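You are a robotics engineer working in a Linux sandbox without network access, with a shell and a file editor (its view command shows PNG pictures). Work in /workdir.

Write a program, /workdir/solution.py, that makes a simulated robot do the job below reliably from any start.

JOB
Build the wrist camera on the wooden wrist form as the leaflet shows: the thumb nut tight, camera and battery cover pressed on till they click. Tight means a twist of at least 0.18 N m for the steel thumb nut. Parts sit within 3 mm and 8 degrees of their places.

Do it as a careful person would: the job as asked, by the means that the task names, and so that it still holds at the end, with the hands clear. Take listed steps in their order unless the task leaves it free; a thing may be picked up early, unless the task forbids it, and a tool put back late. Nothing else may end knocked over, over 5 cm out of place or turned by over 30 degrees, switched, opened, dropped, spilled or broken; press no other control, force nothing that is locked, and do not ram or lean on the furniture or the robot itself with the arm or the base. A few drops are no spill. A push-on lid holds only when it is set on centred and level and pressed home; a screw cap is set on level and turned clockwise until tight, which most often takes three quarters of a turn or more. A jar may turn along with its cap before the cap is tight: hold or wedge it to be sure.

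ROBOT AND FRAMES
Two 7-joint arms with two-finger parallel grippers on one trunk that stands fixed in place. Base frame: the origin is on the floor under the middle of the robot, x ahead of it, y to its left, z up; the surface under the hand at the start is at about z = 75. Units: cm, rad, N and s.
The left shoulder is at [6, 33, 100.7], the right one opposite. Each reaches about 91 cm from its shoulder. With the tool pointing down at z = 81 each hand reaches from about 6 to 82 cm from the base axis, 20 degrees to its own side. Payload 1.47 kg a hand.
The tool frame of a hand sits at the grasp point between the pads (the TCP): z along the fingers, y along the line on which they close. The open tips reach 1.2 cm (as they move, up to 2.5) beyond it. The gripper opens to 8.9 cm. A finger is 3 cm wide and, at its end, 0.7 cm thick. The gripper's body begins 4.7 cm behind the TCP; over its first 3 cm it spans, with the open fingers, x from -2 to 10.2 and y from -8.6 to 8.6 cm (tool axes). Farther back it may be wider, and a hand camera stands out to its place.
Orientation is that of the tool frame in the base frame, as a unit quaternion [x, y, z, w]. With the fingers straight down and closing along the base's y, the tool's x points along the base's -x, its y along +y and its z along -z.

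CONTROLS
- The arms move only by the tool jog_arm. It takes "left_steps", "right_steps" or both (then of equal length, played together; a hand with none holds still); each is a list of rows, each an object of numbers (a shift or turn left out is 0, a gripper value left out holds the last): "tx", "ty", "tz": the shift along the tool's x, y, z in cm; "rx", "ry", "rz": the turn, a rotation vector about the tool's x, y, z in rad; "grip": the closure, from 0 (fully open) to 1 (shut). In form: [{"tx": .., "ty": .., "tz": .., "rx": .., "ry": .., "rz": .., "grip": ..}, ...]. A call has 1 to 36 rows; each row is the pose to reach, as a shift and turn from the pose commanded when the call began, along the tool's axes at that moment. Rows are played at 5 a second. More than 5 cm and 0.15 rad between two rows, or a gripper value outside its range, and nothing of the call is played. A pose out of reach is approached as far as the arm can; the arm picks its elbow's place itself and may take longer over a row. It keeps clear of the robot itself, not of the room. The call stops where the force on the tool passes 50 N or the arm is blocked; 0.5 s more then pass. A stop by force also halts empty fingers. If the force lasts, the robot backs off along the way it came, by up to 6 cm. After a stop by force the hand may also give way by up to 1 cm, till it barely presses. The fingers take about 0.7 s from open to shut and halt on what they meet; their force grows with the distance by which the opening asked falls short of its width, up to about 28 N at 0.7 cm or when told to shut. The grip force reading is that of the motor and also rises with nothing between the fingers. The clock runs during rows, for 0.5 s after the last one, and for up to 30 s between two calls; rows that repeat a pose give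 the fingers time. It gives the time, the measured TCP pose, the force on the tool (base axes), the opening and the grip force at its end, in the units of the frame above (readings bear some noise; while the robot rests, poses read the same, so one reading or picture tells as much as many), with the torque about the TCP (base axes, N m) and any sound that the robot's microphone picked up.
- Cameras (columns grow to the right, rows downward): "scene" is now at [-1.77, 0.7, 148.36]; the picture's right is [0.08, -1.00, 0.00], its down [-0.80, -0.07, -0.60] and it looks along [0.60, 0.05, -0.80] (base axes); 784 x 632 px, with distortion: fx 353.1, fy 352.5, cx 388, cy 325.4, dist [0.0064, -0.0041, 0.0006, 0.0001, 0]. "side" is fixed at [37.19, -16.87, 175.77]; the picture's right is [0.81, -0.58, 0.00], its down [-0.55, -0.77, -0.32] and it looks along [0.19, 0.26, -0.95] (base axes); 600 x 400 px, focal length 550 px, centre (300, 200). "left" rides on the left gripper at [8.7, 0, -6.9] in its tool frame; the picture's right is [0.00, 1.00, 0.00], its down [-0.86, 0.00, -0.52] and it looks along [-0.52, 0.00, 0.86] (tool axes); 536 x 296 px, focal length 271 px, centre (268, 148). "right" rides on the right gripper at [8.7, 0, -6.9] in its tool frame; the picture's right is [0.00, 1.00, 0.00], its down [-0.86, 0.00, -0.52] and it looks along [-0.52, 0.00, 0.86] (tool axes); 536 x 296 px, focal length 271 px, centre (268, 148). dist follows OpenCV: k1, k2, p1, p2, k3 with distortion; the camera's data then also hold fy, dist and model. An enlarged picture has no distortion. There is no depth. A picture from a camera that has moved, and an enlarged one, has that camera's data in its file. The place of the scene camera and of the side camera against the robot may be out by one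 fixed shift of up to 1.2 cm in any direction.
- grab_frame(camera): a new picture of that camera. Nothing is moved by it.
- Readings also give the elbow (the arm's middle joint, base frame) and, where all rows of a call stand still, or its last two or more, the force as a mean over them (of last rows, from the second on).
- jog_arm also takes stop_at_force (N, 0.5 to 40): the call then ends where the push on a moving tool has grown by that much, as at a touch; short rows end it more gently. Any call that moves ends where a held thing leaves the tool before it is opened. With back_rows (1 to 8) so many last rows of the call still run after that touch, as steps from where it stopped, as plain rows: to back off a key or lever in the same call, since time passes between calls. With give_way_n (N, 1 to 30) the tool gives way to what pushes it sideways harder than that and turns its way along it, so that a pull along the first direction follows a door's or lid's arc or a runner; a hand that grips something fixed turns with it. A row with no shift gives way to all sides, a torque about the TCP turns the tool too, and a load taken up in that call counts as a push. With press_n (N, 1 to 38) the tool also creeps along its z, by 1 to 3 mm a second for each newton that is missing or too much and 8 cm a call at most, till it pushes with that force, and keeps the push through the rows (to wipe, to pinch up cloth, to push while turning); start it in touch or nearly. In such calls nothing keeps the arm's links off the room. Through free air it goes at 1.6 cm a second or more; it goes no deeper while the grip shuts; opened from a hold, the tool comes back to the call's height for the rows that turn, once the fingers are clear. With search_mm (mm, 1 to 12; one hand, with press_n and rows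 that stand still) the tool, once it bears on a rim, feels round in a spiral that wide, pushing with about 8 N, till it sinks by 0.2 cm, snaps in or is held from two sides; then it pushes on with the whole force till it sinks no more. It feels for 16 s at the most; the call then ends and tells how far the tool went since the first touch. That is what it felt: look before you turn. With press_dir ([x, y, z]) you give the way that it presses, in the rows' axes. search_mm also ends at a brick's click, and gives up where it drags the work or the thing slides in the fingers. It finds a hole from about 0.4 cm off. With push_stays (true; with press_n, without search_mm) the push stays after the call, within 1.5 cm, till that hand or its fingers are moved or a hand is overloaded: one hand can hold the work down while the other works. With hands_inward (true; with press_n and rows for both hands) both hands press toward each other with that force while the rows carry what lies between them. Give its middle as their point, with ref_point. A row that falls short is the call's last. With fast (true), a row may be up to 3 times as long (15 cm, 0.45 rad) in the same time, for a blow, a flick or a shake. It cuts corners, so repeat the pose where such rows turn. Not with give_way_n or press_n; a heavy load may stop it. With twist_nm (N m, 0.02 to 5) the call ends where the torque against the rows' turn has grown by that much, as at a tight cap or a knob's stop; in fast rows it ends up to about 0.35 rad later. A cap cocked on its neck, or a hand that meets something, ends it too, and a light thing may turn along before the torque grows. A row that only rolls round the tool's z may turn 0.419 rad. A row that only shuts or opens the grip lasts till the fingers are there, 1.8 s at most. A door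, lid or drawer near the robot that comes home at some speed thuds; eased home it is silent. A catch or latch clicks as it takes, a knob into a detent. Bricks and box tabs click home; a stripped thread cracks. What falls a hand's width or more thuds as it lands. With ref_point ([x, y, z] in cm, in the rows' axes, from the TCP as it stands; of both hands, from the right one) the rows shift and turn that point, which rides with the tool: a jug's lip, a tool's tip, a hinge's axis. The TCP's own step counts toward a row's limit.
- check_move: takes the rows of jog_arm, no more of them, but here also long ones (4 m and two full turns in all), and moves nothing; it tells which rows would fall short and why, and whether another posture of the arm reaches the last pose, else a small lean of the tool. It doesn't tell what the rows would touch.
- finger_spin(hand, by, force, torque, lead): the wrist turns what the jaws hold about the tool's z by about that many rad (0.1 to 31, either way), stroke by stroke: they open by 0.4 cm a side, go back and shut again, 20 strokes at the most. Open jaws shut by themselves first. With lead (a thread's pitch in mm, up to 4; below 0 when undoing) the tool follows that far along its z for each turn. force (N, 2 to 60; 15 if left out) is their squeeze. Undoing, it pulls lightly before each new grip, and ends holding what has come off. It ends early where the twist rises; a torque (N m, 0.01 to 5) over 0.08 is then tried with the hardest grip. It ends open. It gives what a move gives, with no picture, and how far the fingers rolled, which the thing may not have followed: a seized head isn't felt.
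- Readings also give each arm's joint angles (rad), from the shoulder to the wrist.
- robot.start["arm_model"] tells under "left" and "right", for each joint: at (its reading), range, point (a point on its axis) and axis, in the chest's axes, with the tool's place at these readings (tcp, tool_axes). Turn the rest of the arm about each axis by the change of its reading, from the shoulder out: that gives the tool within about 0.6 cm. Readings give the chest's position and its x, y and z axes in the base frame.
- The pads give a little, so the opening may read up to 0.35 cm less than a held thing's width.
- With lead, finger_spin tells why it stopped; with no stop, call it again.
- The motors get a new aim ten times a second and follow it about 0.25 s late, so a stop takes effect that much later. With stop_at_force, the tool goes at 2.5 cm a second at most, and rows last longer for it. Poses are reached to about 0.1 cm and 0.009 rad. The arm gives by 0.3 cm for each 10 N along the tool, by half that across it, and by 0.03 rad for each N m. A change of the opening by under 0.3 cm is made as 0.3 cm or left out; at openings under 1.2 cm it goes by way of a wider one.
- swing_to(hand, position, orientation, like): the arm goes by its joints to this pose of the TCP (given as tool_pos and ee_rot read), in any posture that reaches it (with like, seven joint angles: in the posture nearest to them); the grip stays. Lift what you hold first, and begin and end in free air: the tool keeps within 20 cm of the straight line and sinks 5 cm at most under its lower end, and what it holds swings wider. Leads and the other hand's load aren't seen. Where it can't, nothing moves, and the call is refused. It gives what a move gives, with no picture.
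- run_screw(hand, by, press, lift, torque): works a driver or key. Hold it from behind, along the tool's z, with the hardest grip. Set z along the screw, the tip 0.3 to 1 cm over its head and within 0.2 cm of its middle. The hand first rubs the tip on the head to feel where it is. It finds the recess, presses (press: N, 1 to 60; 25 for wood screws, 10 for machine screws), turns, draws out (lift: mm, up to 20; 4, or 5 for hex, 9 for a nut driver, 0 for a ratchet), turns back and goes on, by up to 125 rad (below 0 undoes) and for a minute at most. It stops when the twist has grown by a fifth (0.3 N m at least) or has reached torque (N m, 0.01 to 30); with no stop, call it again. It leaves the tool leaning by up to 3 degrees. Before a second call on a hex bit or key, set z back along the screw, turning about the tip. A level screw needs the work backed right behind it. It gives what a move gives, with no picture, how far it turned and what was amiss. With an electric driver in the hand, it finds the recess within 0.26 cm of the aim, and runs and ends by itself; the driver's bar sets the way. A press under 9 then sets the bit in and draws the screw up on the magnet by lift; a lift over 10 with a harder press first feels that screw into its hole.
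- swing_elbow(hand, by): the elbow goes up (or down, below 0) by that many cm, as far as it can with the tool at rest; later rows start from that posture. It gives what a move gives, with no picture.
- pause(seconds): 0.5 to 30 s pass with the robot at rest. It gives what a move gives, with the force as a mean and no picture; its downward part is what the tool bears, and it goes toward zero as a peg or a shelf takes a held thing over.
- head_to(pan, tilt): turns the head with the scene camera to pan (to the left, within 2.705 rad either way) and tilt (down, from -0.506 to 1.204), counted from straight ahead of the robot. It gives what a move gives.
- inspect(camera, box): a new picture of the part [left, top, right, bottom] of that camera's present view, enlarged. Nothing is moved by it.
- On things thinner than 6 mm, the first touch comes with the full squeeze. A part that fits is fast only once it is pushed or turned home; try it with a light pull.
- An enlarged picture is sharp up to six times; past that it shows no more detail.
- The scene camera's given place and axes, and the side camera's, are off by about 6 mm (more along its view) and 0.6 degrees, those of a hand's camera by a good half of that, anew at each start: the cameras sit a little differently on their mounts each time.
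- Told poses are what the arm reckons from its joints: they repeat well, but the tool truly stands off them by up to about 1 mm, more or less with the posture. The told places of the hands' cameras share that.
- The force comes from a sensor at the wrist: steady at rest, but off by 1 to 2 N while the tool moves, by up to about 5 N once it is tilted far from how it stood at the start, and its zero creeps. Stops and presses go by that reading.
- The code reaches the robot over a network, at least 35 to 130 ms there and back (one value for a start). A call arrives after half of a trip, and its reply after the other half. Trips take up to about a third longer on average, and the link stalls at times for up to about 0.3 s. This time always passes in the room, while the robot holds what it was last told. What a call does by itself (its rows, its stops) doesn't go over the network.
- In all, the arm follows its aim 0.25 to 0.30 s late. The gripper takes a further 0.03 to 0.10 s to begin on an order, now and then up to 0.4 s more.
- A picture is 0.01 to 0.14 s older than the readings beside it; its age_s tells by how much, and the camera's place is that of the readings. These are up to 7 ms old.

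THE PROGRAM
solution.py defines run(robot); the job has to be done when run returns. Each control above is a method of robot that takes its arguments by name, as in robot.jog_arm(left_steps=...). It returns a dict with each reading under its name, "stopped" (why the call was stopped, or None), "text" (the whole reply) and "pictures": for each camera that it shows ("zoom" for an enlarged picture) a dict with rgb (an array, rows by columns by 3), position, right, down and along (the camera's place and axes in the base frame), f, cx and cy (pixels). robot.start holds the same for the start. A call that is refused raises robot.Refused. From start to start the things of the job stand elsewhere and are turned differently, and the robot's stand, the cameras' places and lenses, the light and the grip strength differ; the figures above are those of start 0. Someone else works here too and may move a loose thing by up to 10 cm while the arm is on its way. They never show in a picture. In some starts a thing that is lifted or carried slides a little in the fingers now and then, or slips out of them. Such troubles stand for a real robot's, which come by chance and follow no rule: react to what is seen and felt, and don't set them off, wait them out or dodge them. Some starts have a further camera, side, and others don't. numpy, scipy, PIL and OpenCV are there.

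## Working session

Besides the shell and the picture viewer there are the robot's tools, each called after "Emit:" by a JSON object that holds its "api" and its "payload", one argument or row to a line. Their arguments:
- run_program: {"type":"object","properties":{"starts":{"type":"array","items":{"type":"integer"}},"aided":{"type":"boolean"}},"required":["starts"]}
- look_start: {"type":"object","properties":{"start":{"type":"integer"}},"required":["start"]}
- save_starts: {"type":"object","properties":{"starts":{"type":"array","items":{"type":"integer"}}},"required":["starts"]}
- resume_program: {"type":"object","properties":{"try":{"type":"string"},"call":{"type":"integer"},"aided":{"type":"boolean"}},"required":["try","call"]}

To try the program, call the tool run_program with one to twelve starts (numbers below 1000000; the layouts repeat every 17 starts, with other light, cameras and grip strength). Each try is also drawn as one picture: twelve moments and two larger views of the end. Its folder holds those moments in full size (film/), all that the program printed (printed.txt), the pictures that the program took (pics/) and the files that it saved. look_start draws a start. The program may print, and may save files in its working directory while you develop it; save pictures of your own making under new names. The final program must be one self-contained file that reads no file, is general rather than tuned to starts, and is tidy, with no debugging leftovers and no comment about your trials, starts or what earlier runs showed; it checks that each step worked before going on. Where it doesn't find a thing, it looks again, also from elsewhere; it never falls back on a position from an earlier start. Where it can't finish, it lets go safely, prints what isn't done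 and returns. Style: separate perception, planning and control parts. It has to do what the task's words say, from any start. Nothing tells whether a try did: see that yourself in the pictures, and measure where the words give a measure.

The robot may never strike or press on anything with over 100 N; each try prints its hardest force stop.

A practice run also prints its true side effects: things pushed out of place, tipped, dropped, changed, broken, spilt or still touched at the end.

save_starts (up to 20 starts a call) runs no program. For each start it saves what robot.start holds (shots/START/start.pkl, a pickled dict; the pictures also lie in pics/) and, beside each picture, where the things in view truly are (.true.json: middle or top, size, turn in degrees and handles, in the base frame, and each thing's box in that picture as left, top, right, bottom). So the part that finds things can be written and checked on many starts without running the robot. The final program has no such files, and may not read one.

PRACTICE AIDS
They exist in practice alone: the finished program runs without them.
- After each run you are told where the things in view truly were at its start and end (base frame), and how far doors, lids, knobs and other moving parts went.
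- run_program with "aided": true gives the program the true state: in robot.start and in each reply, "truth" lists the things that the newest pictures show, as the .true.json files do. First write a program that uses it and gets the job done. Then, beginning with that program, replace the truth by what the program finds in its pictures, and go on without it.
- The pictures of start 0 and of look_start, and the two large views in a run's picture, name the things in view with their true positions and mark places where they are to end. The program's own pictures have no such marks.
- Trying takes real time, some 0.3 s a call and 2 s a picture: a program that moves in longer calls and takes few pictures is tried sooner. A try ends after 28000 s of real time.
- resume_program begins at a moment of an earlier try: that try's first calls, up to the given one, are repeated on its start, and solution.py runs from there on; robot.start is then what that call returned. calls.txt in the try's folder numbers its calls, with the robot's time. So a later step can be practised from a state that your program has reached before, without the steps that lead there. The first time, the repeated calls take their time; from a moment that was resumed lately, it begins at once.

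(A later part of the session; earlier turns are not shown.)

```bash
cd /workdir/runs/011_start0; grep -v "jog_arm.*{} ->.*\[\]  {}" log.txt | cut -c1-420 | head -150
```

```text
[   1    1.8]    swing_to left  {} -> [29.95, 38.05, 104.97] w 8.88 F [0.2, -0.2, 0.4] M [0.03, 0.04, 0.0] q [-0.2  -0.82 -0.    2.47 -0.    1.49 -2.05] []  {}
[   2    4.5]    swing_to right  {} -> [30.03, -38.01, 104.97] w 8.88 F [-0.2, 0.3, 0.1] M [-0.05, -0.03, 0.0] q [-0.2  -0.82 -0.    2.47  0.    1.49 -2.05] []  {}
[   2    4.5] search ['wrist form'] real 1
[   3    7.5]    jog_arm left 11 {} -> [58.1, 16.94, 104.98] w 8.88 F [-0.1, -0.1, 0.0] M [0.01, -0.02, 0.0] q [ 0.13  0.24  0.2   1.51 -0.05  1.4  -2.56] ["left joints allow a turn about the tool's z of: [0.524, -5.76]"]  {"left joints allow a turn about the tool's z of": [0.524, -5.76]}
[   5    7.5] sightings [('form', 0.61, [58.0, 2.0])] 1
[   6   10.8]    jog_arm left 8 {} -> [32.95, 17.15, 108.01] w 8.88 F [0.0, -0.3, 0.1] M [0.03, -0.01, 0.0] q [ 0.19 -0.59  0.24  2.23  0.14  1.48 -2.66] ["left joints allow a turn about the tool's z of: [0.524, -6.283]"]  {"left joints allow a turn about the tool's z of": [0.524, -6.283]}
[   9   10.8] sightings [('form', 0.61, [58.0, 2.0]), ('form', 0.51, [58.0, 2.0])] 3
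[  10   13.9]    swing_to left  {} -> [29.95, 38.07, 105.0] w 8.88 F [0.0, 0.2, 0.5] M [-0.01, 0.0, 0.0] q [-0.22 -0.82  0.    2.47  0.01  1.49 -2.06] []  {}
[  11   16.8]    jog_arm right 11 {} -> [57.9, -16.86, 104.8] w 8.88 F [-0.2, -0.6, -0.2] M [0.08, -0.03, 0.0] q [ 0.13  0.23  0.2   1.53 -0.05  1.39 -2.56] ["right joints allow a turn about the tool's z of: [5.76, -0.524]"]  {"right joints allow a turn about the tool's z of": [5.76, -0.524]}
[  13   16.8] sightings [('form', 0.61, [58.0, 2.0]), ('form', 0.51, [58.0, 2.0]), ('form', 0.74, [59.0, 2.0])] 4
[  13   16.8] found wrist form (58.60,2.46,75.00 yaw-0.2 tilt0.0) 
[  14   20.5]    jog_arm right 11 {} -> [30.03, -38.14, 104.98] w 8.88 F [-0.4, -0.1, 0.2] M [0.02, -0.05, 0.0] q [-0.19 -0.82 -0.02  2.47 -0.01  1.49 -2.04] ["right joints allow a turn about the tool's z of: [6.283, -2.793]"]  {"right joints allow a turn about the tool's z of": [6.283, -2.793]}
[  15   21.3]    swing_to right  {} -> [30.04, -38.02, 104.97] w 8.88 F [-0.3, -0.3, 0.2] M [0.04, -0.04, 0.0] q [-0.19 -0.82 -0.01  2.46 -0.    1.49 -2.04] []  {}
[  16   24.9]    jog_arm left 14 {} -> [60.64, -0.01, 96.94] w 8.88 F [0.2, 0.2, 0.3] M [-0.04, 0.02, 0.01] q [ 0.29  0.64  0.4   1.18 -0.24  1.37 -2.25] ["left joints allow a turn about the tool's z of: [0.873, -5.585]"]  {"left joints allow a turn about the tool's z of": [0.873, -5.585]}
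[  19   28.3]    jog_arm left 12 {} -> [58.74, 0.5, 90.02] w 8.88 F [0.0, 0.0, 0.1] M [0.0, 0.01, 0.0] q [ 0.4   0.58  0.2   1.45 -0.12  1.13 -1.08] ["left joints allow a turn about the tool's z of: [2.269, -4.538]"]  {"left joints allow a turn about the tool's z of": [2.269, -4.538]}
[  22   31.6]    jog_arm left 12 {} -> [55.0, 1.15, 95.02] w 8.88 F [0.1, 0.3, 0.1] M [-0.04, 0.01, 0.0] q [ 0.56  0.4   0.02  1.57 -0.01  1.17  0.17] ["left joints allow a turn about the tool's z of: [3.665, -2.967]"]  {"left joints allow a turn about the tool's z of": [3.665, -2.967]}
[  25   35.2]    jog_arm left 13 {} -> [57.89, -1.31, 89.93] w 8.88 F [0.1, 0.0, -0.2] M [0.0, 0.01, 0.0] q [ 0.7   0.59 -0.16  1.43  0.1   1.14  1.42] ["left joints allow a turn about the tool's z of: [4.887, -1.745]"]  {"left joints allow a turn about the tool's z of": [4.887, -1.745]}
[  28   38.0]    jog_arm left 9 {} -> [58.58, -1.54, 95.99] w 8.88 F [-0.4, 0.2, 0.0] M [-0.04, -0.06, -0.01] q [ 0.78  0.59 -0.3   1.28  0.17  1.3   2.18] ["left joints allow a turn about the tool's z of: [5.585, -1.047]"]  {"left joints allow a turn about the tool's z of": [5.585, -1.047]}
[  30   38.0] calibrate (58.65,2.03,74.98 yaw0.1 tilt0.0) sup 0.82 [-0.028  0.345 -0.197  0.004 -0.007  0.001]
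[  31   43.3]    jog_arm left 20 {} -> [39.14, 25.26, 102.16] w 8.88 F [-0.3, 0.2, -0.3] M [-0.02, -0.03, 0.01] q [ 0.71 -0.52 -0.39  2.33 -0.19  1.3  -0.29] ["left joints allow a turn about the tool's z of: [3.84, -3.665]"]  {"left joints allow a turn about the tool's z of": [3.84, -3.665]}
[  32   46.0]    jog_arm left 10 {} -> [29.97, 38.12, 105.08] w 8.88 F [0.5, 0.1, 0.1] M [-0.01, 0.07, 0.02] q [ 0.81 -1.08 -0.56  2.42 -0.5   1.7  -1.4 ] ["left joints allow a turn about the tool's z of: [2.793, -6.283]"]  {"left joints allow a turn about the tool's z of": [2.793, -6.283]}
[  33   48.0]    swing_to left  {} -> [29.99, 37.96, 104.98] w 8.88 F [-0.2, 0.0, 0.3] M [-0.02, -0.04, 0.01] q [-0.21 -0.82  0.    2.47  0.    1.49 -2.04] []  {}
[  34   51.5]    jog_arm right 13 {} -> [60.72, -1.55, 96.75] w 8.88 F [0.0, -0.3, 0.2] M [0.04, -0.01, -0.01] q [ 0.27  0.61  0.38  1.24 -0.22  1.34 -2.24] ["right joints allow a turn about the tool's z of: [5.585, -0.873]"]  {"right joints allow a turn about the tool's z of": [5.585, -0.873]}
[  37   55.0]    jog_arm right 12 {} -> [58.75, -2.11, 89.99] w 8.88 F [-0.4, -0.4, 0.0] M [0.07, -0.05, -0.01] q [ 0.38  0.55  0.19  1.5  -0.11  1.11 -1.09] ["right joints allow a turn about the tool's z of: [4.538, -2.094]"]  {"right joints allow a turn about the tool's z of": [4.538, -2.094]}
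[  40   58.6]    jog_arm right 13 {} -> [55.07, -2.5, 95.05] w 8.88 F [-0.1, -0.1, 0.2] M [0.02, -0.01, -0.02] q [ 0.54  0.38  0.02  1.6  -0.    1.17  0.17] ["right joints allow a turn about the tool's z of: [2.967, -3.316]"]  {"right joints allow a turn about the tool's z of": [2.967, -3.316]}
[  43   62.2]    jog_arm right 13 {} -> [57.93, -0.12, 89.99] w 8.88 F [0.0, -0.4, 0.3] M [0.05, 0.0, -0.01] q [ 0.69  0.56 -0.17  1.48  0.1   1.12  1.42] ["right joints allow a turn about the tool's z of: [1.745, -4.887]"]  {"right joints allow a turn about the tool's z of": [1.745, -4.887]}
[  46   65.0]    jog_arm right 9 {} -> [58.76, 0.1, 95.97] w 8.88 F [-0.1, -0.3, 0.2] M [0.03, -0.02, -0.01] q [ 0.77  0.56 -0.3   1.32  0.17  1.29  2.18] ["right joints allow a turn about the tool's z of: [1.047, -5.585]"]  {"right joints allow a turn about the tool's z of": [1.047, -5.585]}
[  48   65.0] calibrate (58.60,2.18,75.00 yaw0.0 tilt0.0) sup 0.83 [-0.116 -0.145  0.256 -0.007  0.001 -0.003]
[  48   65.0] search ['wrist cuff', 'camera bracket', 'marker block', 'thumb nut', 'camera body', 'battery', 'battery cover'] real 26
[  49   70.3]    jog_arm right 20 {} -> [39.28, -25.74, 102.07] w 8.88 F [-0.1, 0.0, -0.2] M [0.01, -0.01, -0.02] q [ 0.7  -0.52 -0.4   2.33 -0.2   1.3  -0.3 ] ["right joints allow a turn about the tool's z of: [3.665, -3.84]"]  {"right joints allow a turn about the tool's z of": [3.665, -3.84]}
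[  50   73.0]    jog_arm right 10 {} -> [29.95, -38.01, 105.06] w 8.88 F [-0.3, -0.4, 0.3] M [0.06, -0.04, 0.0] q [ 0.8  -1.08 -0.56  2.43 -0.5   1.7  -1.4 ] ["right joints allow a turn about the tool's z of: [6.283, -2.793]"]  {"right joints allow a turn about the tool's z of": [6.283, -2.793]}
[  51   75.0]    swing_to right  {} -> [29.96, -38.06, 105.01] w 8.88 F [-0.3, -0.1, 0.2] M [0.02, -0.04, 0.0] q [-0.2  -0.82 -0.    2.47 -0.    1.49 -2.05] []  {}
[  52   78.0]    jog_arm left 11 {} -> [57.92, 17.02, 105.03] w 8.88 F [-0.1, 0.4, -0.2] M [-0.08, -0.02, 0.0] q [ 0.13  0.23  0.2   1.52 -0.04  1.39 -2.57] ["left joints allow a turn about the tool's z of: [0.524, -5.76]"]  {"left joints allow a turn about the tool's z of": [0.524, -5.76]}
[  67   78.0] sightings [('body', 0.83, [65.0, 14.0]), ('nut', 0.91, [69.0, -10.0]), ('block', 0.9, [54.0, 32.0])] 28
[  68   89.0]    jog_arm left 8 {} -> [32.96, 17.07, 107.98] w 8.88 F [-0.3, 0.4, 0.0] M [-0.07, -0.05, -0.01] q [ 0.19 -0.58  0.24  2.22  0.14  1.48 -2.66] ["left joints allow a turn about the tool's z of: [0.524, -6.283]"]  {"left joints allow a turn about the tool's z of": [0.524, -6.283]}
[  77   89.0] sightings [('body', 0.83, [65.0, 14.0]), ('nut', 0.91, [69.0, -10.0]), ('block', 0.9, [54.0, 32.0]), ('cuff', 0.86, [49.0, 2.0]), ('battery', 0.92, [48.0, -7.0]), ('bracket', 0.71, [48.0, 13.0]), ('cover', 0.95, [66.0, -28.0])] 37
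[  78   94.1]    swing_to left  {} -> [29.96, 38.0, 104.96] w 8.88 F [-0.4, 0.0, 0.0] M [0.01, -0.06, 0.02] q [-0.22 -0.82  0.01  2.47  0.01  1.49 -2.06] []  {}
[  79   97.1]    jog_arm right 11 {} -> [58.02, -16.91, 104.99] w 8.88 F [0.3, -0.2, 0.1] M [0.03, 0.04, 0.0] q [ 0.13  0.23  0.2   1.52 -0.04  1.4  -2.57] ["right joints allow a turn about the tool's z of: [5.76, -0.524]"]  {"right joints allow a turn about the tool's z of": [5.76, -0.524]}
[  80   97.1] sightings [('body', 0.83, [65.0, 14.0]), ('nut', 0.91, [69.0, -10.0]), ('block', 0.9, [54.0, 32.0]), ('cuff', 0.86, [49.0, 2.0]), ('battery', 0.92, [48.0, -7.0]), ('bracket', 0.71, [48.0, 13.0]), ('cover', 0.95, [66.0, -28.0])] 37
[  81   99.6]    jog_arm right 8 {} -> [32.92, -17.0, 108.02] w 8.88 F [-0.1, -0.3, 0.2] M [0.05, 0.0, -0.01] q [ 0.19 -0.59  0.25  2.23  0.14  1.48 -2.66] ["right joints allow a turn about the tool's z of: [6.283, -0.524]"]  {"right joints allow a turn about the tool's z of": [6.283, -0.524]}
[  83   99.6] sightings [('body', 0.83, [65.0, 14.0]), ('nut', 0.91, [69.0, -10.0]), ('block', 0.9, [54.0, 32.0]), ('cuff', 0.86, [49.0, 2.0]), ('battery', 0.92, [48.0, -7.0]), ('bracket', 0.71, [48.0, 13.0]), ('cover', 0.95, [66.0, -28.0]), ('bracket', 0.74, [48.0, 13.0])] 38
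[  83   99.6] found wrist cuff (48.92,1.66,75.00 yaw88.8 tilt0.0)  truth c[48.8, 1.7, 79.4] yaw-91.0 tilt0 z[75.0, 83.8]
[  83   99.6] found camera bracket (47.64,13.33,75.00 yaw172.4 tilt0.0)  truth c[43.7, 13.6, 75.8] yaw172.0 tilt0 z[75.0, 76.7]
[  83   99.6] found marker block (53.62,31.56,75.00 yaw97.8 tilt0.0)  truth c[53.5, 31.6, 76.6] yaw98.0 tilt0 z[75.0, 78.2]
[  83   99.6] found thumb nut (69.41,-9.54,75.00 yaw0.6 tilt0.0)  truth c[69.3, -9.6, 75.7] yaw-105.0 tilt0 z[75.0, 76.5]
[  83   99.6] found camera body (65.08,13.83,75.00 yaw159.7 tilt0.0)  truth c[65.1, 14.2, 76.7] yaw159.0 tilt0 z[75.0, 78.5]
[  83   99.6] found battery (48.14,-6.73,75.00 yaw75.1 tilt0.0)  truth c[48.0, -6.7, 76.3] yaw-105.0 tilt0 z[75.0, 77.7]
[  83   99.6] found battery cover (65.57,-27.93,75.00 yaw135.5 tilt0.0)  truth c[65.5, -28.0, 75.8] yaw135.0 tilt0 z[75.0, 76.6]
[  83   99.6] PICK wrist cuff left 0 seat (58.60,2.18,77.10 yaw90.0 tilt0.0) real 49
[  84  102.3]    swing_to right  {} -> [29.99, -38.09, 105.03] w 8.88 F [0.0, 0.1, 0.0] M [-0.01, 0.0, -0.01] q [-0.22 -0.82  0.01  2.46  0.01  1.5  -2.06] []  {}
[  85  105.9]    jog_arm left 12 {} -> [49.0, 1.76, 90.94] w 3.17 F [-0.1, -0.1, -0.2] M [0.01, -0.03, -0.01] q [ 0.05  0.31  0.64  1.89 -0.22  1.01 -0.81] ["left joints allow a turn about the tool's z of: [2.793, -4.014]"]  {"left joints allow a turn about the tool's z of": [2.793, -4.014]}
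[  86  105.9] locate wrist cuff (48.95,1.64,75.00 yaw88.7 tilt0.0)  truth c[48.8, 1.7, 79.4] yaw-91.0 tilt0 z[75.0, 83.8]
[  87  107.4]    jog_arm left 2 {} -> [48.85, 1.69, 87.09] w 3.17 F [0.0, 0.5, 0.1] M [-0.07, -0.02, 0.01] q [ 0.07  0.38  0.62  1.92 -0.27  0.93 -0.78] ["left joints allow a turn about the tool's z of: [2.793, -4.014]"]  {"left joints allow a turn about the tool's z of": [2.793, -4.014]}
[  88  107.4] locate wrist cuff (48.93,1.66,75.00 yaw88.9 tilt0.0)  truth c[48.8, 1.7, 79.4] yaw-91.0 tilt0 z[75.0, 83.8]
[  89  108.6]    jog_arm left 1 {} -> [48.95, 1.83, 86.99] w 3.17 F [-0.3, 0.4, -0.1] M [-0.07, -0.06, 0.0] q [ 0.07  0.38  0.61  1.92 -0.27  0.93 -0.78] ["left joints allow a turn about the tool's z of: [2.793, -4.014]"]  {"left joints allow a turn about the tool's z of": [2.793, -4.014]}
[  91  109.6]    jog_arm left 1 {} -> [48.9, 1.74, 86.97] w 3.17 F [-0.4, 0.0, 0.1] M [-0.01, -0.05, 0.0] q [ 0.07  0.37  0.61  1.94 -0.26  0.91 -0.77] ["left joints allow a turn about the tool's z of: [2.793, -4.014]"]  {"left joints allow a turn about the tool's z of": [2.793, -4.014]}
[  93  110.6]    jog_arm left 1 {} -> [48.91, 1.83, 87.05] w 3.17 F [-0.2, 0.4, -0.2] M [-0.06, -0.04, 0.0] q [ 0.07  0.37  0.61  1.92 -0.26  0.93 -0.78] ["left joints allow a turn about the tool's z of: [2.793, -4.014]"]  {"left joints allow a turn about the tool's z of": [2.793, -4.014]}
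[  95  111.7]    jog_arm left 1 {} -> [48.88, 1.73, 86.99] w 3.17 F [-0.5, 0.3, -0.1] M [-0.04, -0.07, 0.0] q [ 0.07  0.37  0.62  1.94 -0.26  0.91 -0.78] ["left joints allow a turn about the tool's z of: [2.793, -4.014]"]  {"left joints allow a turn about the tool's z of": [2.793, -4.014]}
[  97  115.9]    jog_arm left 17 {'stop_at_force': 6} -> [48.77, 1.76, 82.83] w 3.17 F [-0.4, 0.1, 0.0] M [-0.03, -0.05, 0.01] q [ 0.1   0.44  0.58  1.96 -0.32  0.83 -0.74] ["left joints allow a turn about the tool's z of: [2.793, -4.014]"]  {"left joints allow a turn about the tool's z of": [2.793, -4.014]}
[  98  117.2]    jog_arm left 1 {} -> [48.78, 1.76, 82.85] w 0.55 F [-0.3, 0.1, 0.4] M [-0.02, -0.05, 0.01] q [ 0.1   0.44  0.58  1.96 -0.32  0.83 -0.74] ["left joints allow a turn about the tool's z of: [2.793, -4.014]"]  {'left_mean force': [-0.37, 0.0, 0.2], 'right_mean force': [-0.1, -0.21, 0.17], "left joints allow a turn about the tool's z of": [2.793, -4.014]}
[  99  117.2] fit[pick] ov10 wrist cuff (48.86,1.67,75.00 yaw88.8 tilt0.0) sup 0.91 seen 0.33 moved [ 0.017  0.07  -0.001 -0.    -0.    -0.002]  truth c[48.7, 1.7, 79.4] yaw-91.0 tilt0 z[75.0, 83.8]
[ 100  118.9]    jog_arm left 4 {} -> [48.79, 1.73, 84.85] w 0.55 F [0.0, 0.6, -0.5] M [-0.07, 0.01, 0.0] q [ 0.08  0.4   0.6   1.95 -0.29  0.87 -0.76] ["left joints allow a turn about the tool's z of: [2.793, -4.014]"]  {"left joints allow a turn about the tool's z of": [2.793, -4.014]}
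[ 101  122.0]    jog_arm left 12 {} -> [64.57, 2.28, 91.09] w 0.55 F [-0.4, -0.1, -0.3] M [-0.01, -0.07, 0.0] q [ 0.17  0.8   0.53  1.13 -0.39  1.31 -0.9 ] ["left joints allow a turn about the tool's z of: [2.269, -4.189]"]  {"left joints allow a turn about the tool's z of": [2.269, -4.189]}
[ 103  124.0]    jog_arm left 5 {} -> [52.5, 2.24, 91.27] w 0.55 F [-0.3, 0.3, -0.4] M [-0.06, -0.05, 0.01] q [ 0.04  0.41  0.63  1.75 -0.27  1.07 -0.8 ] ["left joints allow a turn about the tool's z of: [2.618, -4.014]"]  {"left joints allow a turn about the tool's z of": [2.618, -4.014]}
[ 105  125.7]    jog_arm left 4 {} -> [58.51, 2.34, 91.23] w 0.55 F [-0.5, 0.0, -0.6] M [0.01, -0.08, 0.0] q [ 0.1   0.59  0.57  1.48 -0.34  1.18 -0.84] ["left joints allow a turn about the tool's z of: [2.443, -4.189]"]  {"left joints allow a turn about the tool's z of": [2.443, -4.189]}
[ 106  125.7] fit[measure] ov11 wrist form (58.65,2.00,75.00 yaw0.2 tilt0.0) sup 0.81 seen 0.83 moved [ 0.057 -0.184 -0.001 -0.    -0.     0.003] 
[ 107  125.7] fit[check_load] ov12 wrist cuff (58.59,2.25,83.23 yaw89.9 tilt0.3) sup 0.95 seen 0.33 moved [-0.    -0.005 -0.04  -0.001  0.002 -0.002]  truth c[58.5, 2.2, 87.7] yaw-90.0 tilt0 z[83.3, 92.1]
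[ 107  125.7] load change [-0.013  0.003  0.04   0.001  0.002  0.002] in part frame [-0.    -0.005 -0.04  -0.001  0.002 -0.002]
[ 108  127.4]    jog_arm left 3 {} -> [58.59, 2.1, 89.26] w 0.55 F [-0.2, 0.6, -0.2] M [-0.09, -0.04, 0.0] q [ 0.1   0.61  0.57  1.51 -0.35  1.12 -0.83] ["left joints allow a turn about the tool's z of: [2.443, -4.189]"]  {"left joints allow a turn about the tool's z of": [2.443, -4.189]}
< truncated lines 70-90 >
...ool's z of": [5.061, -1.047]}
[ 129  160.5]    jog_arm left 20 {} -> [45.34, 7.3, 85.25] w 0.0 F [-0.4, 0.1, -0.1] M [-0.02, -0.06, -0.01] q [ 0.22  0.17  0.37  2.2  -0.09  0.79  0.82] ["left joints allow a turn about the tool's z of: [4.538, -2.269]", 'stopped in row 11 (left hand): the held thing left the tool; the commanded pose is now the measured one'] STOP {"left joints allow a turn about the tool's z of": [4.538, -2.269], 'stopped in row 1
[ 129  160.5] SETBACK in insert stopped in row 11 (left hand): the held thing left the tool; the commanded pose is now the measured one
[ 130  161.6]    jog_arm left 1 {} -> [45.33, 7.28, 85.23] w 1.2 F [-0.5, 0.3, -0.3] M [-0.04, -0.07, 0.0] q [ 0.22  0.17  0.37  2.2  -0.09  0.78  0.82] ["left joints allow a turn about the tool's z of: [4.538, -2.269]"]  {'left_mean force': [-0.35, 0.27, -0.2], 'right_mean force': [-0.2, -0.09, 0.4], "left joints allow a turn about the tool's z of": [4.538, -2.269]}
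[ 131  163.1]    jog_arm left 4 {} -> [45.31, 7.32, 89.23] w 1.2 F [-0.1, 0.0, -0.2] M [0.0, -0.02, 0.0] q [ 0.21  0.1   0.38  2.16 -0.05  0.89  0.79] ["left joints allow a turn about the tool's z of: [3.84, -2.269]"]  {"left joints allow a turn about the tool's z of": [3.84, -2.269]}
[ 131  163.1] search ['camera bracket'] real 74
[ 132  168.3]    jog_arm left 20 {} -> [55.36, 14.93, 101.75] w 8.88 F [-0.2, 0.2, 0.1] M [-0.04, -0.04, 0.0] q [-0.    0.18  0.39  1.7  -0.07  1.28 -1.85] ["left joints allow a turn about the tool's z of: [1.222, -4.887]"]  {"left joints allow a turn about the tool's z of": [1.222, -4.887]}
[ 133  170.2]    jog_arm left 6 {} -> [57.92, 17.06, 104.98] w 8.88 F [-0.2, 0.3, -0.2] M [-0.04, -0.02, 0.0] q [-0.06  0.24  0.42  1.52 -0.1   1.4  -2.52] ["left joints allow a turn about the tool's z of: [0.524, -5.585]"]  {"left joints allow a turn about the tool's z of": [0.524, -5.585]}
[ 134  170.2] sightings [] 0
[ 135  172.7]    jog_arm left 8 {} -> [32.96, 17.22, 108.0] w 8.88 F [0.1, 0.3, -0.4] M [-0.04, 0.01, -0.01] q [-0.   -0.62  0.38  2.22  0.22  1.5  -2.75] ["left joints allow a turn about the tool's z of: [0.349, -6.283]"]  {"left joints allow a turn about the tool's z of": [0.349, -6.283]}
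[ 137  172.7] sightings [('bracket', 0.79, [47.0, 2.0])] 1
[ 137  172.7] found camera bracket (47.43,2.03,75.00 yaw115.5 tilt0.0)  truth c[45.7, 5.5, 75.8] yaw115.0 tilt0 z[75.0, 76.7]
[ 137  172.7] PICK camera bracket left 0 seat (58.66,1.99,81.08 yaw-90.0 tilt0.1) real 78
[ 138  178.8]    jog_arm left 20 {} -> [40.95, 11.27, 90.99] w 5.88 F [-0.4, 0.6, -0.1] M [-0.06, -0.07, 0.0] q [-0.78 -0.43  1.26  2.33  0.48  1.01 -0.41] ["left joints allow a turn about the tool's z of: [2.967, -4.014]"]  {"left joints allow a turn about the tool's z of": [2.967, -4.014]}
[ 139  181.3]    jog_arm left 9 {} -> [44.29, 8.57, 83.84] w 5.88 F [-0.3, 0.1, 0.1] M [-0.02, -0.04, 0.0] q [-1.26 -0.64  1.75  2.22  0.8   0.96  0.44] ["left joints allow a turn about the tool's z of: [3.84, -2.793]"]  {"left joints allow a turn about the tool's z of": [3.84, -2.793]}
[ 140  181.3] locate camera bracket (47.46,2.04,75.00 yaw115.2 tilt0.0)  truth c[45.7, 5.5, 75.8] yaw115.0 tilt0 z[75.0, 76.7]
[ 141  183.1]    jog_arm left 2 {} -> [44.26, 8.63, 79.81] w 5.88 F [-0.3, 0.4, 0.4] M [-0.04, -0.06, 0.0] q [-1.37 -0.68  1.89  2.23  0.88  0.89  0.39] ["left joints allow a turn about the tool's z of: [3.84, -2.793]"]  {"left joints allow a turn about the tool's z of": [3.84, -2.793]}
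[ 142  183.1] locate camera bracket (47.41,2.01,75.00 yaw115.1 tilt0.0)  truth c[45.7, 5.5, 75.8] yaw115.0 tilt0 z[75.0, 76.7]
[ 143  184.6]    jog_arm left 1 {} -> [44.25, 8.55, 79.85] w 5.88 F [-0.6, -0.2, -0.2] M [0.01, -0.08, 0.0] q [-1.37 -0.68  1.89  2.23  0.88  0.89  0.38] ["left joints allow a turn about the tool's z of: [3.84, -2.793]"]  {"left joints allow a turn about the tool's z of": [3.84, -2.793]}
[ 145  187.0]    jog_arm left 8 {'stop_at_force': 6} -> [44.27, 8.61, 78.0] w 5.88 F [-0.2, 0.4, 0.1] M [-0.05, -0.03, 0.0] q [-1.41 -0.7   1.95  2.24  0.93  0.86  0.36] ["left joints allow a turn about the tool's z of: [3.84, -2.793]"]  {"left joints allow a turn about the tool's z of": [3.84, -2.793]}
[ 146  188.6]    jog_arm left 1 {} -> [44.28, 8.61, 78.02] w 4.68 F [-0.3, 0.5, -0.1] M [-0.08, -0.04, 0.0] q [-1.41 -0.7   1.95  2.24  0.93  0.86  0.36] ["left joints allow a turn about the tool's z of: [3.84, -2.793]"]  {'left_mean force': [-0.28, 0.5, 0.28], 'right_mean force': [-0.1, -0.17, 0.19], "left joints allow a turn about the tool's z of": [3.84, -2.793]}
[ 147  188.6] fit[pick] ov17 camera bracket (47.31,1.97,75.00 yaw114.9 tilt0.0) sup 0.79 seen 0.62 moved [ 0.007  0.113  0.    -0.     0.    -0.003]  truth c[45.6, 5.4, 75.8] yaw115.0 tilt0 z[75.0, 76.7]
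[ 148  190.3]    jog_arm left 4 {} -> [44.29, 8.6, 79.96] w 4.68 F [-0.2, 0.3, -0.4] M [-0.04, -0.03, 0.0] q [-1.37 -0.68  1.89  2.23  0.88  0.89  0.38] ["left joints allow a turn about the tool's z of: [3.84, -2.793]"]  {"left joints allow a turn about the tool's z of": [3.84, -2.793]}
[ 149  195.0]    jog_arm left 20 {} -> [53.92, -4.82, 88.79] w 4.68 F [-0.2, 0.6, -0.3] M [-0.09, -0.03, 0.0] q [-1.91 -0.68  2.38  1.51  0.49  1.15 -1.6 ] ["left joints allow a turn about the tool's z of: [1.571, -4.887]"]  {"left joints allow a turn about the tool's z of": [1.571, -4.887]}
[ 150  197.7]    jog_arm left 10 {} -> [58.55, -11.08, 91.53] w 4.68 F [0.0, 0.4, -0.3] M [-0.07, 0.0, 0.0] q [-2.2  -0.92  2.63  0.89  0.4   1.4  -2.6 ] ["left joints allow a turn about the tool's z of: [0.524, -5.76]"]  {"left joints allow a turn about the tool's z of": [0.524, -5.76]}
[ 152  199.5]    jog_arm left 5 {} -> [58.6, 0.88, 91.47] w 4.68 F [0.1, 0.3, 0.0] M [-0.06, 0.02, -0.01] q [-2.17 -0.61  2.57  1.44  0.34  1.19 -2.79] ["left joints allow a turn about the tool's z of: [0.349, -6.109]"]  {"left joints allow a turn about the tool's z of": [0.349, -6.109]}
[ 154  201.2]    jog_arm left 4 {} -> [58.59, -5.21, 91.55] w 4.68 F [-0.2, 0.3, -0.3] M [-0.06, -0.04, 0.01] q [-2.18 -0.74  2.62  1.22  0.35  1.27 -2.69] ["left joints allow a turn about the tool's z of: [0.524, -5.934]"]  {"left joints allow a turn about the tool's z of": [0.524, -5.934]}
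[ 155  201.2] fit[measure] ov18 wrist cuff (58.69,2.02,77.18 yaw90.0 tilt0.1) sup 0.86 seen 1.41 moved [ 0.03  -0.032  0.007 -0.002 -0.003 -0.001]  truth c[58.5, 2.0, 81.6] yaw-90.0 tilt0 z[77.2, 86.0]
[ 156  201.2] fit[check_load] ov19 camera bracket (58.66,1.92,88.24 yaw-89.3 tilt4.5) sup 0.54 seen 0.63 moved [-0.005 -0.008 -0.271  0.08  -0.015  0.015]  truth c[58.5, -1.8, 88.8] yaw-90.0 tilt1 z[87.9, 89.8]
[ 156  201.2] load change [ 0.143  0.05   0.172  0.016 -0.079 -0.015] in part frame [-0.005 -0.008 -0.271  0.08  -0.015  0.015]
[ 157  203.0]    jog_arm left 3 {} -> [58.6, -5.03, 89.56] w 4.68 F [-0.1, 0.3, -0.1] M [-0.04, -0.02, 0.0] q [-2.17 -0.74  2.62  1.27  0.37  1.21 -2.7 ] ["left joints allow a turn about the tool's z of: [0.524, -5.934]"]  {"left joints allow a turn about the tool's z of": [0.524, -5.934]}
[ 158  203.0] fit[measure] ov20 wrist cuff (58.70,2.02,77.19 yaw90.0 tilt0.2) sup 0.86 seen 1.78 moved [ 0.002 -0.004  0.006 -0.001 -0.001 -0.   ]  truth c[58.5, 2.0, 81.6] yaw-90.0 tilt0 z[77.2, 86.0]
[ 159  203.0] fit[check_load] ov21 camera bracket (58.57,2.12,86.20 yaw-88.7 tilt1.3) sup 0.65 seen 0.62 moved [-0.035 -0.119 -0.28   0.013  0.014  0.016]  truth c[58.5, -1.7, 86.8] yaw-90.0 tilt1 z[85.9, 87.7]
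[ 159  203.0] load change [ 0.047 -0.006  0.378 -0.014 -0.013 -0.016] in part frame [-0.035 -0.119 -0.28   0.013  0.014  0.016]
[ 160  204.3]    jog_arm left 1 {} -> [58.54, -5.15, 89.49] w 4.68 F [-0.2, 0.1, -0.3] M [-0.02, -0.04, 0.0] q [-2.18 -0.76  2.62  1.25  0.36  1.23 -2.7 ] ["left joints allow a turn about the tool's z of: [0.524, -5.934]"]  {"left joints allow a turn about the tool's z of": [0.524, -5.934]}
[ 162  205.3]    jog_arm left 1 {} -> [58.64, -5.15, 89.48] w 4.68 F [-0.1, 0.3, 0.0] M [-0.04, -0.02, 0.0] q [-2.17 -0.75  2.62  1.26  0.36  1.22 -2.7 ] ["left joints allow a turn about the tool's z of: [0.524, -5.934]"]  {"left joints allow a turn about the tool's z of": [0.524, -5.934]}
[ 164  206.4]    jog_arm left 1 {} -> [58.56, -5.15, 89.48] w 4.68 F [0.1, 0.3, -0.4] M [-0.06, 0.02, 0.0] q [-2.18 -0.75  2.62  1.26  0.37  1.22 -2.7 ] ["left joints allow a turn about the tool's z of: [0.524, -5.934]"]  {"left joints allow a turn about the tool's z of": [0.524, -5.934]}
[ 166  207.4]    jog_arm left 1 {} -> [58.53, -5.18, 89.47] w 4.68 F [-0.4, 0.4, -0.3] M [-0.06, -0.05, 0.0] q [-2.17 -0.75  2.62  1.26  0.36  1.22 -2.7 ] ["left joints allow a turn about the tool's z of: [0.524, -5.934]"]  {"left joints allow a turn about the tool's z of": [0.524, -5.934]}
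[ 168  212.2]    jog_arm left 20 {'stop_at_force': 5} -> [58.56, -5.15, 87.16] w 4.68 F [-0.1, 0.2, -0.2] M [-0.03, -0.01, 0.0] q [-2.16 -0.77  2.62  1.3   0.38  1.17 -2.71] ["left joints allow a turn about the tool's z of: [0.524, -6.109]"]  {"left joints allow a turn about the tool's z of": [0.524, -6.109]}
[ 169  217.0]    jog_arm left 20 {'stop_at_force': 5} -> [58.6, -5.14, 84.83] w 4.68 F [-0.7, 0.2, 2.3] M [-0.06, -0.07, -0.01] q [-2.19 -0.79  2.66  1.32  0.37  1.12 -2.71] ["left joints allow a turn about the tool's z of: [0.524, -6.109]"]  {"left joints allow a turn about the tool's z of": [0.524, -6.109]}
[ 170  218.5]    jog_arm left 8 {'stop_at_force': 5} -> [58.58, -5.17, 84.82] w 4.68 F [0.3, 0.4, 0.8] M [-0.1, 0.01, -0.01] q [-2.18 -0.79  2.65  1.33  0.37  1.1  -2.71] ["left joints allow a turn about the tool's z of: [0.524, -6.109]", "stopped in row 4 (left hand): the force on the tool changed by as much as was asked; the commanded pose now lies on the row's line, as far along as the tool got"] STOP {"left joint
[ 171  218.5] insert height 0.7102835896937592  truth c[58.5, -1.8, 82.1] yaw-90.0 tilt1 z[81.2, 83.0]
[ 172  219.7]    jog_arm left 1 {} -> [58.49, -5.17, 84.8] w 5.88 F [-0.1, 0.2, 0.1] M [-0.02, -0.01, 0.0] q [-2.18 -0.79  2.66  1.32  0.38  1.12 -2.71] ["left joints allow a turn about the tool's z of: [0.524, -6.109]"]  {'left_mean force': [-0.07, 0.32, 0.29], 'right_mean force': [-0.38, 0.08, 0.53], "left joints allow a turn about the tool's z of": [0.524, -6.109]}
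[ 173  221.0]    jog_arm left 3 {} -> [58.47, -5.16, 86.88] w 5.88 F [-0.1, 0.4, 0.1] M [-0.06, -0.01, 0.0] q [-2.18 -0.77  2.64  1.3   0.37  1.16 -2.7 ] ["left joints allow a turn about the tool's z of: [0.524, -6.109]"]  {"left joints allow a turn about the tool's z of": [0.524, -6.109]}
[ 174  222.1]    jog_arm left 2 {} -> [58.5, -5.21, 89.42] w 5.88 F [0.0, 0.4, -0.4] M [-0.05, 0.0, 0.01] q [-2.18 -0.75  2.62  1.26  0.36  1.22 -2.7 ] ["left joints allow a turn about the tool's z of: [0.524, -5.934]"]  {"left joints allow a turn about the tool's z of": [0.524, -5.934]}
[ 175  222.1] fit[measure] ov22 camera bracket (58.44,1.93,81.75 yaw-89.7 tilt0.7) sup 0.60 seen 0.68 moved [ 0.038 -0.283 -0.036  0.003  0.003  0.005]  truth c[58.4, -1.8, 82.0] yaw-90.0 tilt0 z[81.2, 82.9]
[ 175  222.1] PICK marker block left 0 seat (58.69,2.01,81.49 yaw90.0 tilt0.2) real 102
[ 176  226.8]    jog_arm left 18 {} -> [53.6, 31.68, 85.4] w 5.57 F [-0.2, 0.6, -0.1] M [-0.08, -0.03, 0.0] q [-2.14 -0.31  2.14  2.17  0.35  0.83 -1.66] ["left joints allow a turn about the tool's z of: [1.571, -5.236]"]  {"left joints allow a turn about the tool's z of": [1.571, -5.236]}
[ 177  226.8] locate marker block (53.67,31.62,75.00 yaw97.9 tilt0.0)  truth c[53.5, 31.6, 76.6] yaw98.0 tilt0 z[75.0, 78.2]
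[ 178  228.4]    jog_arm left 3 {} -> [53.64, 31.74, 81.36] w 5.57 F [-0.3, 0.5, 0.4] M [-0.06, -0.04, 0.0] q [-2.22 -0.42  2.22  2.18  0.48  0.77 -1.75] ["left joints allow a turn about the tool's z of: [1.571, -5.236]"]  {"left joints allow a turn about the tool's z of": [1.571, -5.236]}
[ 179  228.4] locate marker block (53.65,31.61,75.00 yaw98.0 tilt0.0)  truth c[53.5, 31.6, 76.6] yaw98.0 tilt0 z[75.0, 78.2]
[ 180  229.6]    jog_arm left 1 {} -> [53.6, 31.75, 81.39] w 5.57 F [-0.2, 0.4, 0.3] M [-0.07, -0.04, 0.0] q [-2.22 -0.41  2.22  2.19  0.48  0.75 -1.75] ["left joints allow a turn about the tool's z of: [1.571, -5.236]"]  {"left joints allow a turn about the tool's z of": [1.571, -5.236]}
[ 182  230.6]    jog_arm left 1 {} -> [53.61, 31.72, 81.38] w 5.57 F [-0.4, 0.3, 0.1] M [-0.05, -0.05, 0.0] q [-2.22 -0.42  2.22  2.18  0.48  0.77 -1.76] ["left joints allow a turn about the tool's z of: [1.571, -5.236]"]  {"left joints allow a turn about the tool's z of": [1.571, -5.236]}
[ 184  231.6]    jog_arm left 1 {} -> [53.59, 31.76, 81.38] w 5.57 F [0.1, 0.2, -0.1] M [-0.03, 0.02, 0.0] q [-2.22 -0.41  2.22  2.19  0.48  0.75 -1.76] ["left joints allow a turn about the tool's z of: [1.571, -5.236]"]  {"left joints allow a turn about the tool's z of": [1.571, -5.236]}
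[ 186  232.6]    jog_arm left 1 {} -> [53.59, 31.77, 81.38] w 5.57 F [-0.3, 0.5, 0.3] M [-0.07, -0.04, 0.0] q [-2.21 -0.41  2.22  2.19  0.48  0.75 -1.74] ["left joints allow a turn about the tool's z of: [1.571, -5.236]"]  {"left joints allow a turn about the tool's z of": [1.571, -5.236]}
[ 188  235.8]    jog_arm left 12 {'stop_at_force': 6} -> [53.58, 31.76, 78.55] w 5.57 F [-0.3, 0.4, 0.3] M [-0.07, -0.04, 0.0] q [-2.27 -0.48  2.29  2.18  0.57  0.71 -1.81] ["left joints allow a turn about the tool's z of: [1.571, -5.236]"]  {"left joints allow a turn about the tool's z of": [1.571, -5.236]}
[ 189  237.6]    jog_arm left 1 {} -> [53.54, 31.74, 78.51] w 4.39 F [-0.2, 0.4, 0.4] M [-0.06, -0.03, 0.0] q [-2.27 -0.48  2.29  2.19  0.57  0.71 -1.81] ["left joints allow a turn about the tool's z of: [1.571, -5.236]"]  {'left_mean force': [-0.2, 0.29, 0.28], 'right_mean force': [-0.17, -0.28, 0.44], "left joints allow a turn about the tool's z of": [1.571, -5.236]}
[ 190  237.6] fit[pick] ov23 marker block (53.58,31.64,75.00 yaw98.0 tilt0.0) sup 0.89 seen 0.39 moved [ 0.037  0.072 -0.002 -0.    -0.     0.001]  truth c[53.5, 31.6, 76.6] yaw98.0 tilt0 z[75.0, 78.2]
[ 191  239.3]    jog_arm left 4 {} -> [53.56, 31.74, 80.55] w 4.39 F [0.0, 0.1, -0.4] M [-0.01, 0.0, 0.0] q [-2.25 -0.43  2.25  2.18  0.5   0.75 -1.76] ["left joints allow a turn about the tool's z of: [1.571, -5.236]"]  {"left joints allow a turn about the tool's z of": [1.571, -5.236]}
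[ 192  241.9]    jog_arm left 10 {} -> [64.74, 2.0, 91.87] w 4.39 F [-0.1, 0.3, -0.2] M [-0.03, -0.01, -0.01] q [-2.28 -0.86  2.44  1.07  0.52  1.38 -1.32] ["left joints allow a turn about the tool's z of: [1.92, -4.538]"]  {"left joints allow a turn about the tool's z of": [1.92, -4.538]}
[ 194  244.0]    jog_arm left 5 {} -> [52.54, 2.23, 91.94] w 4.39 F [0.1, 0.3, -0.2] M [-0.03, 0.02, 0.0] q [-1.86 -0.46  2.31  1.74  0.38  1.11 -1.24] ["left joints allow a turn about the tool's z of: [1.92, -4.712]"]  {"left joints allow a turn about the tool's z of": [1.92, -4.712]}
```

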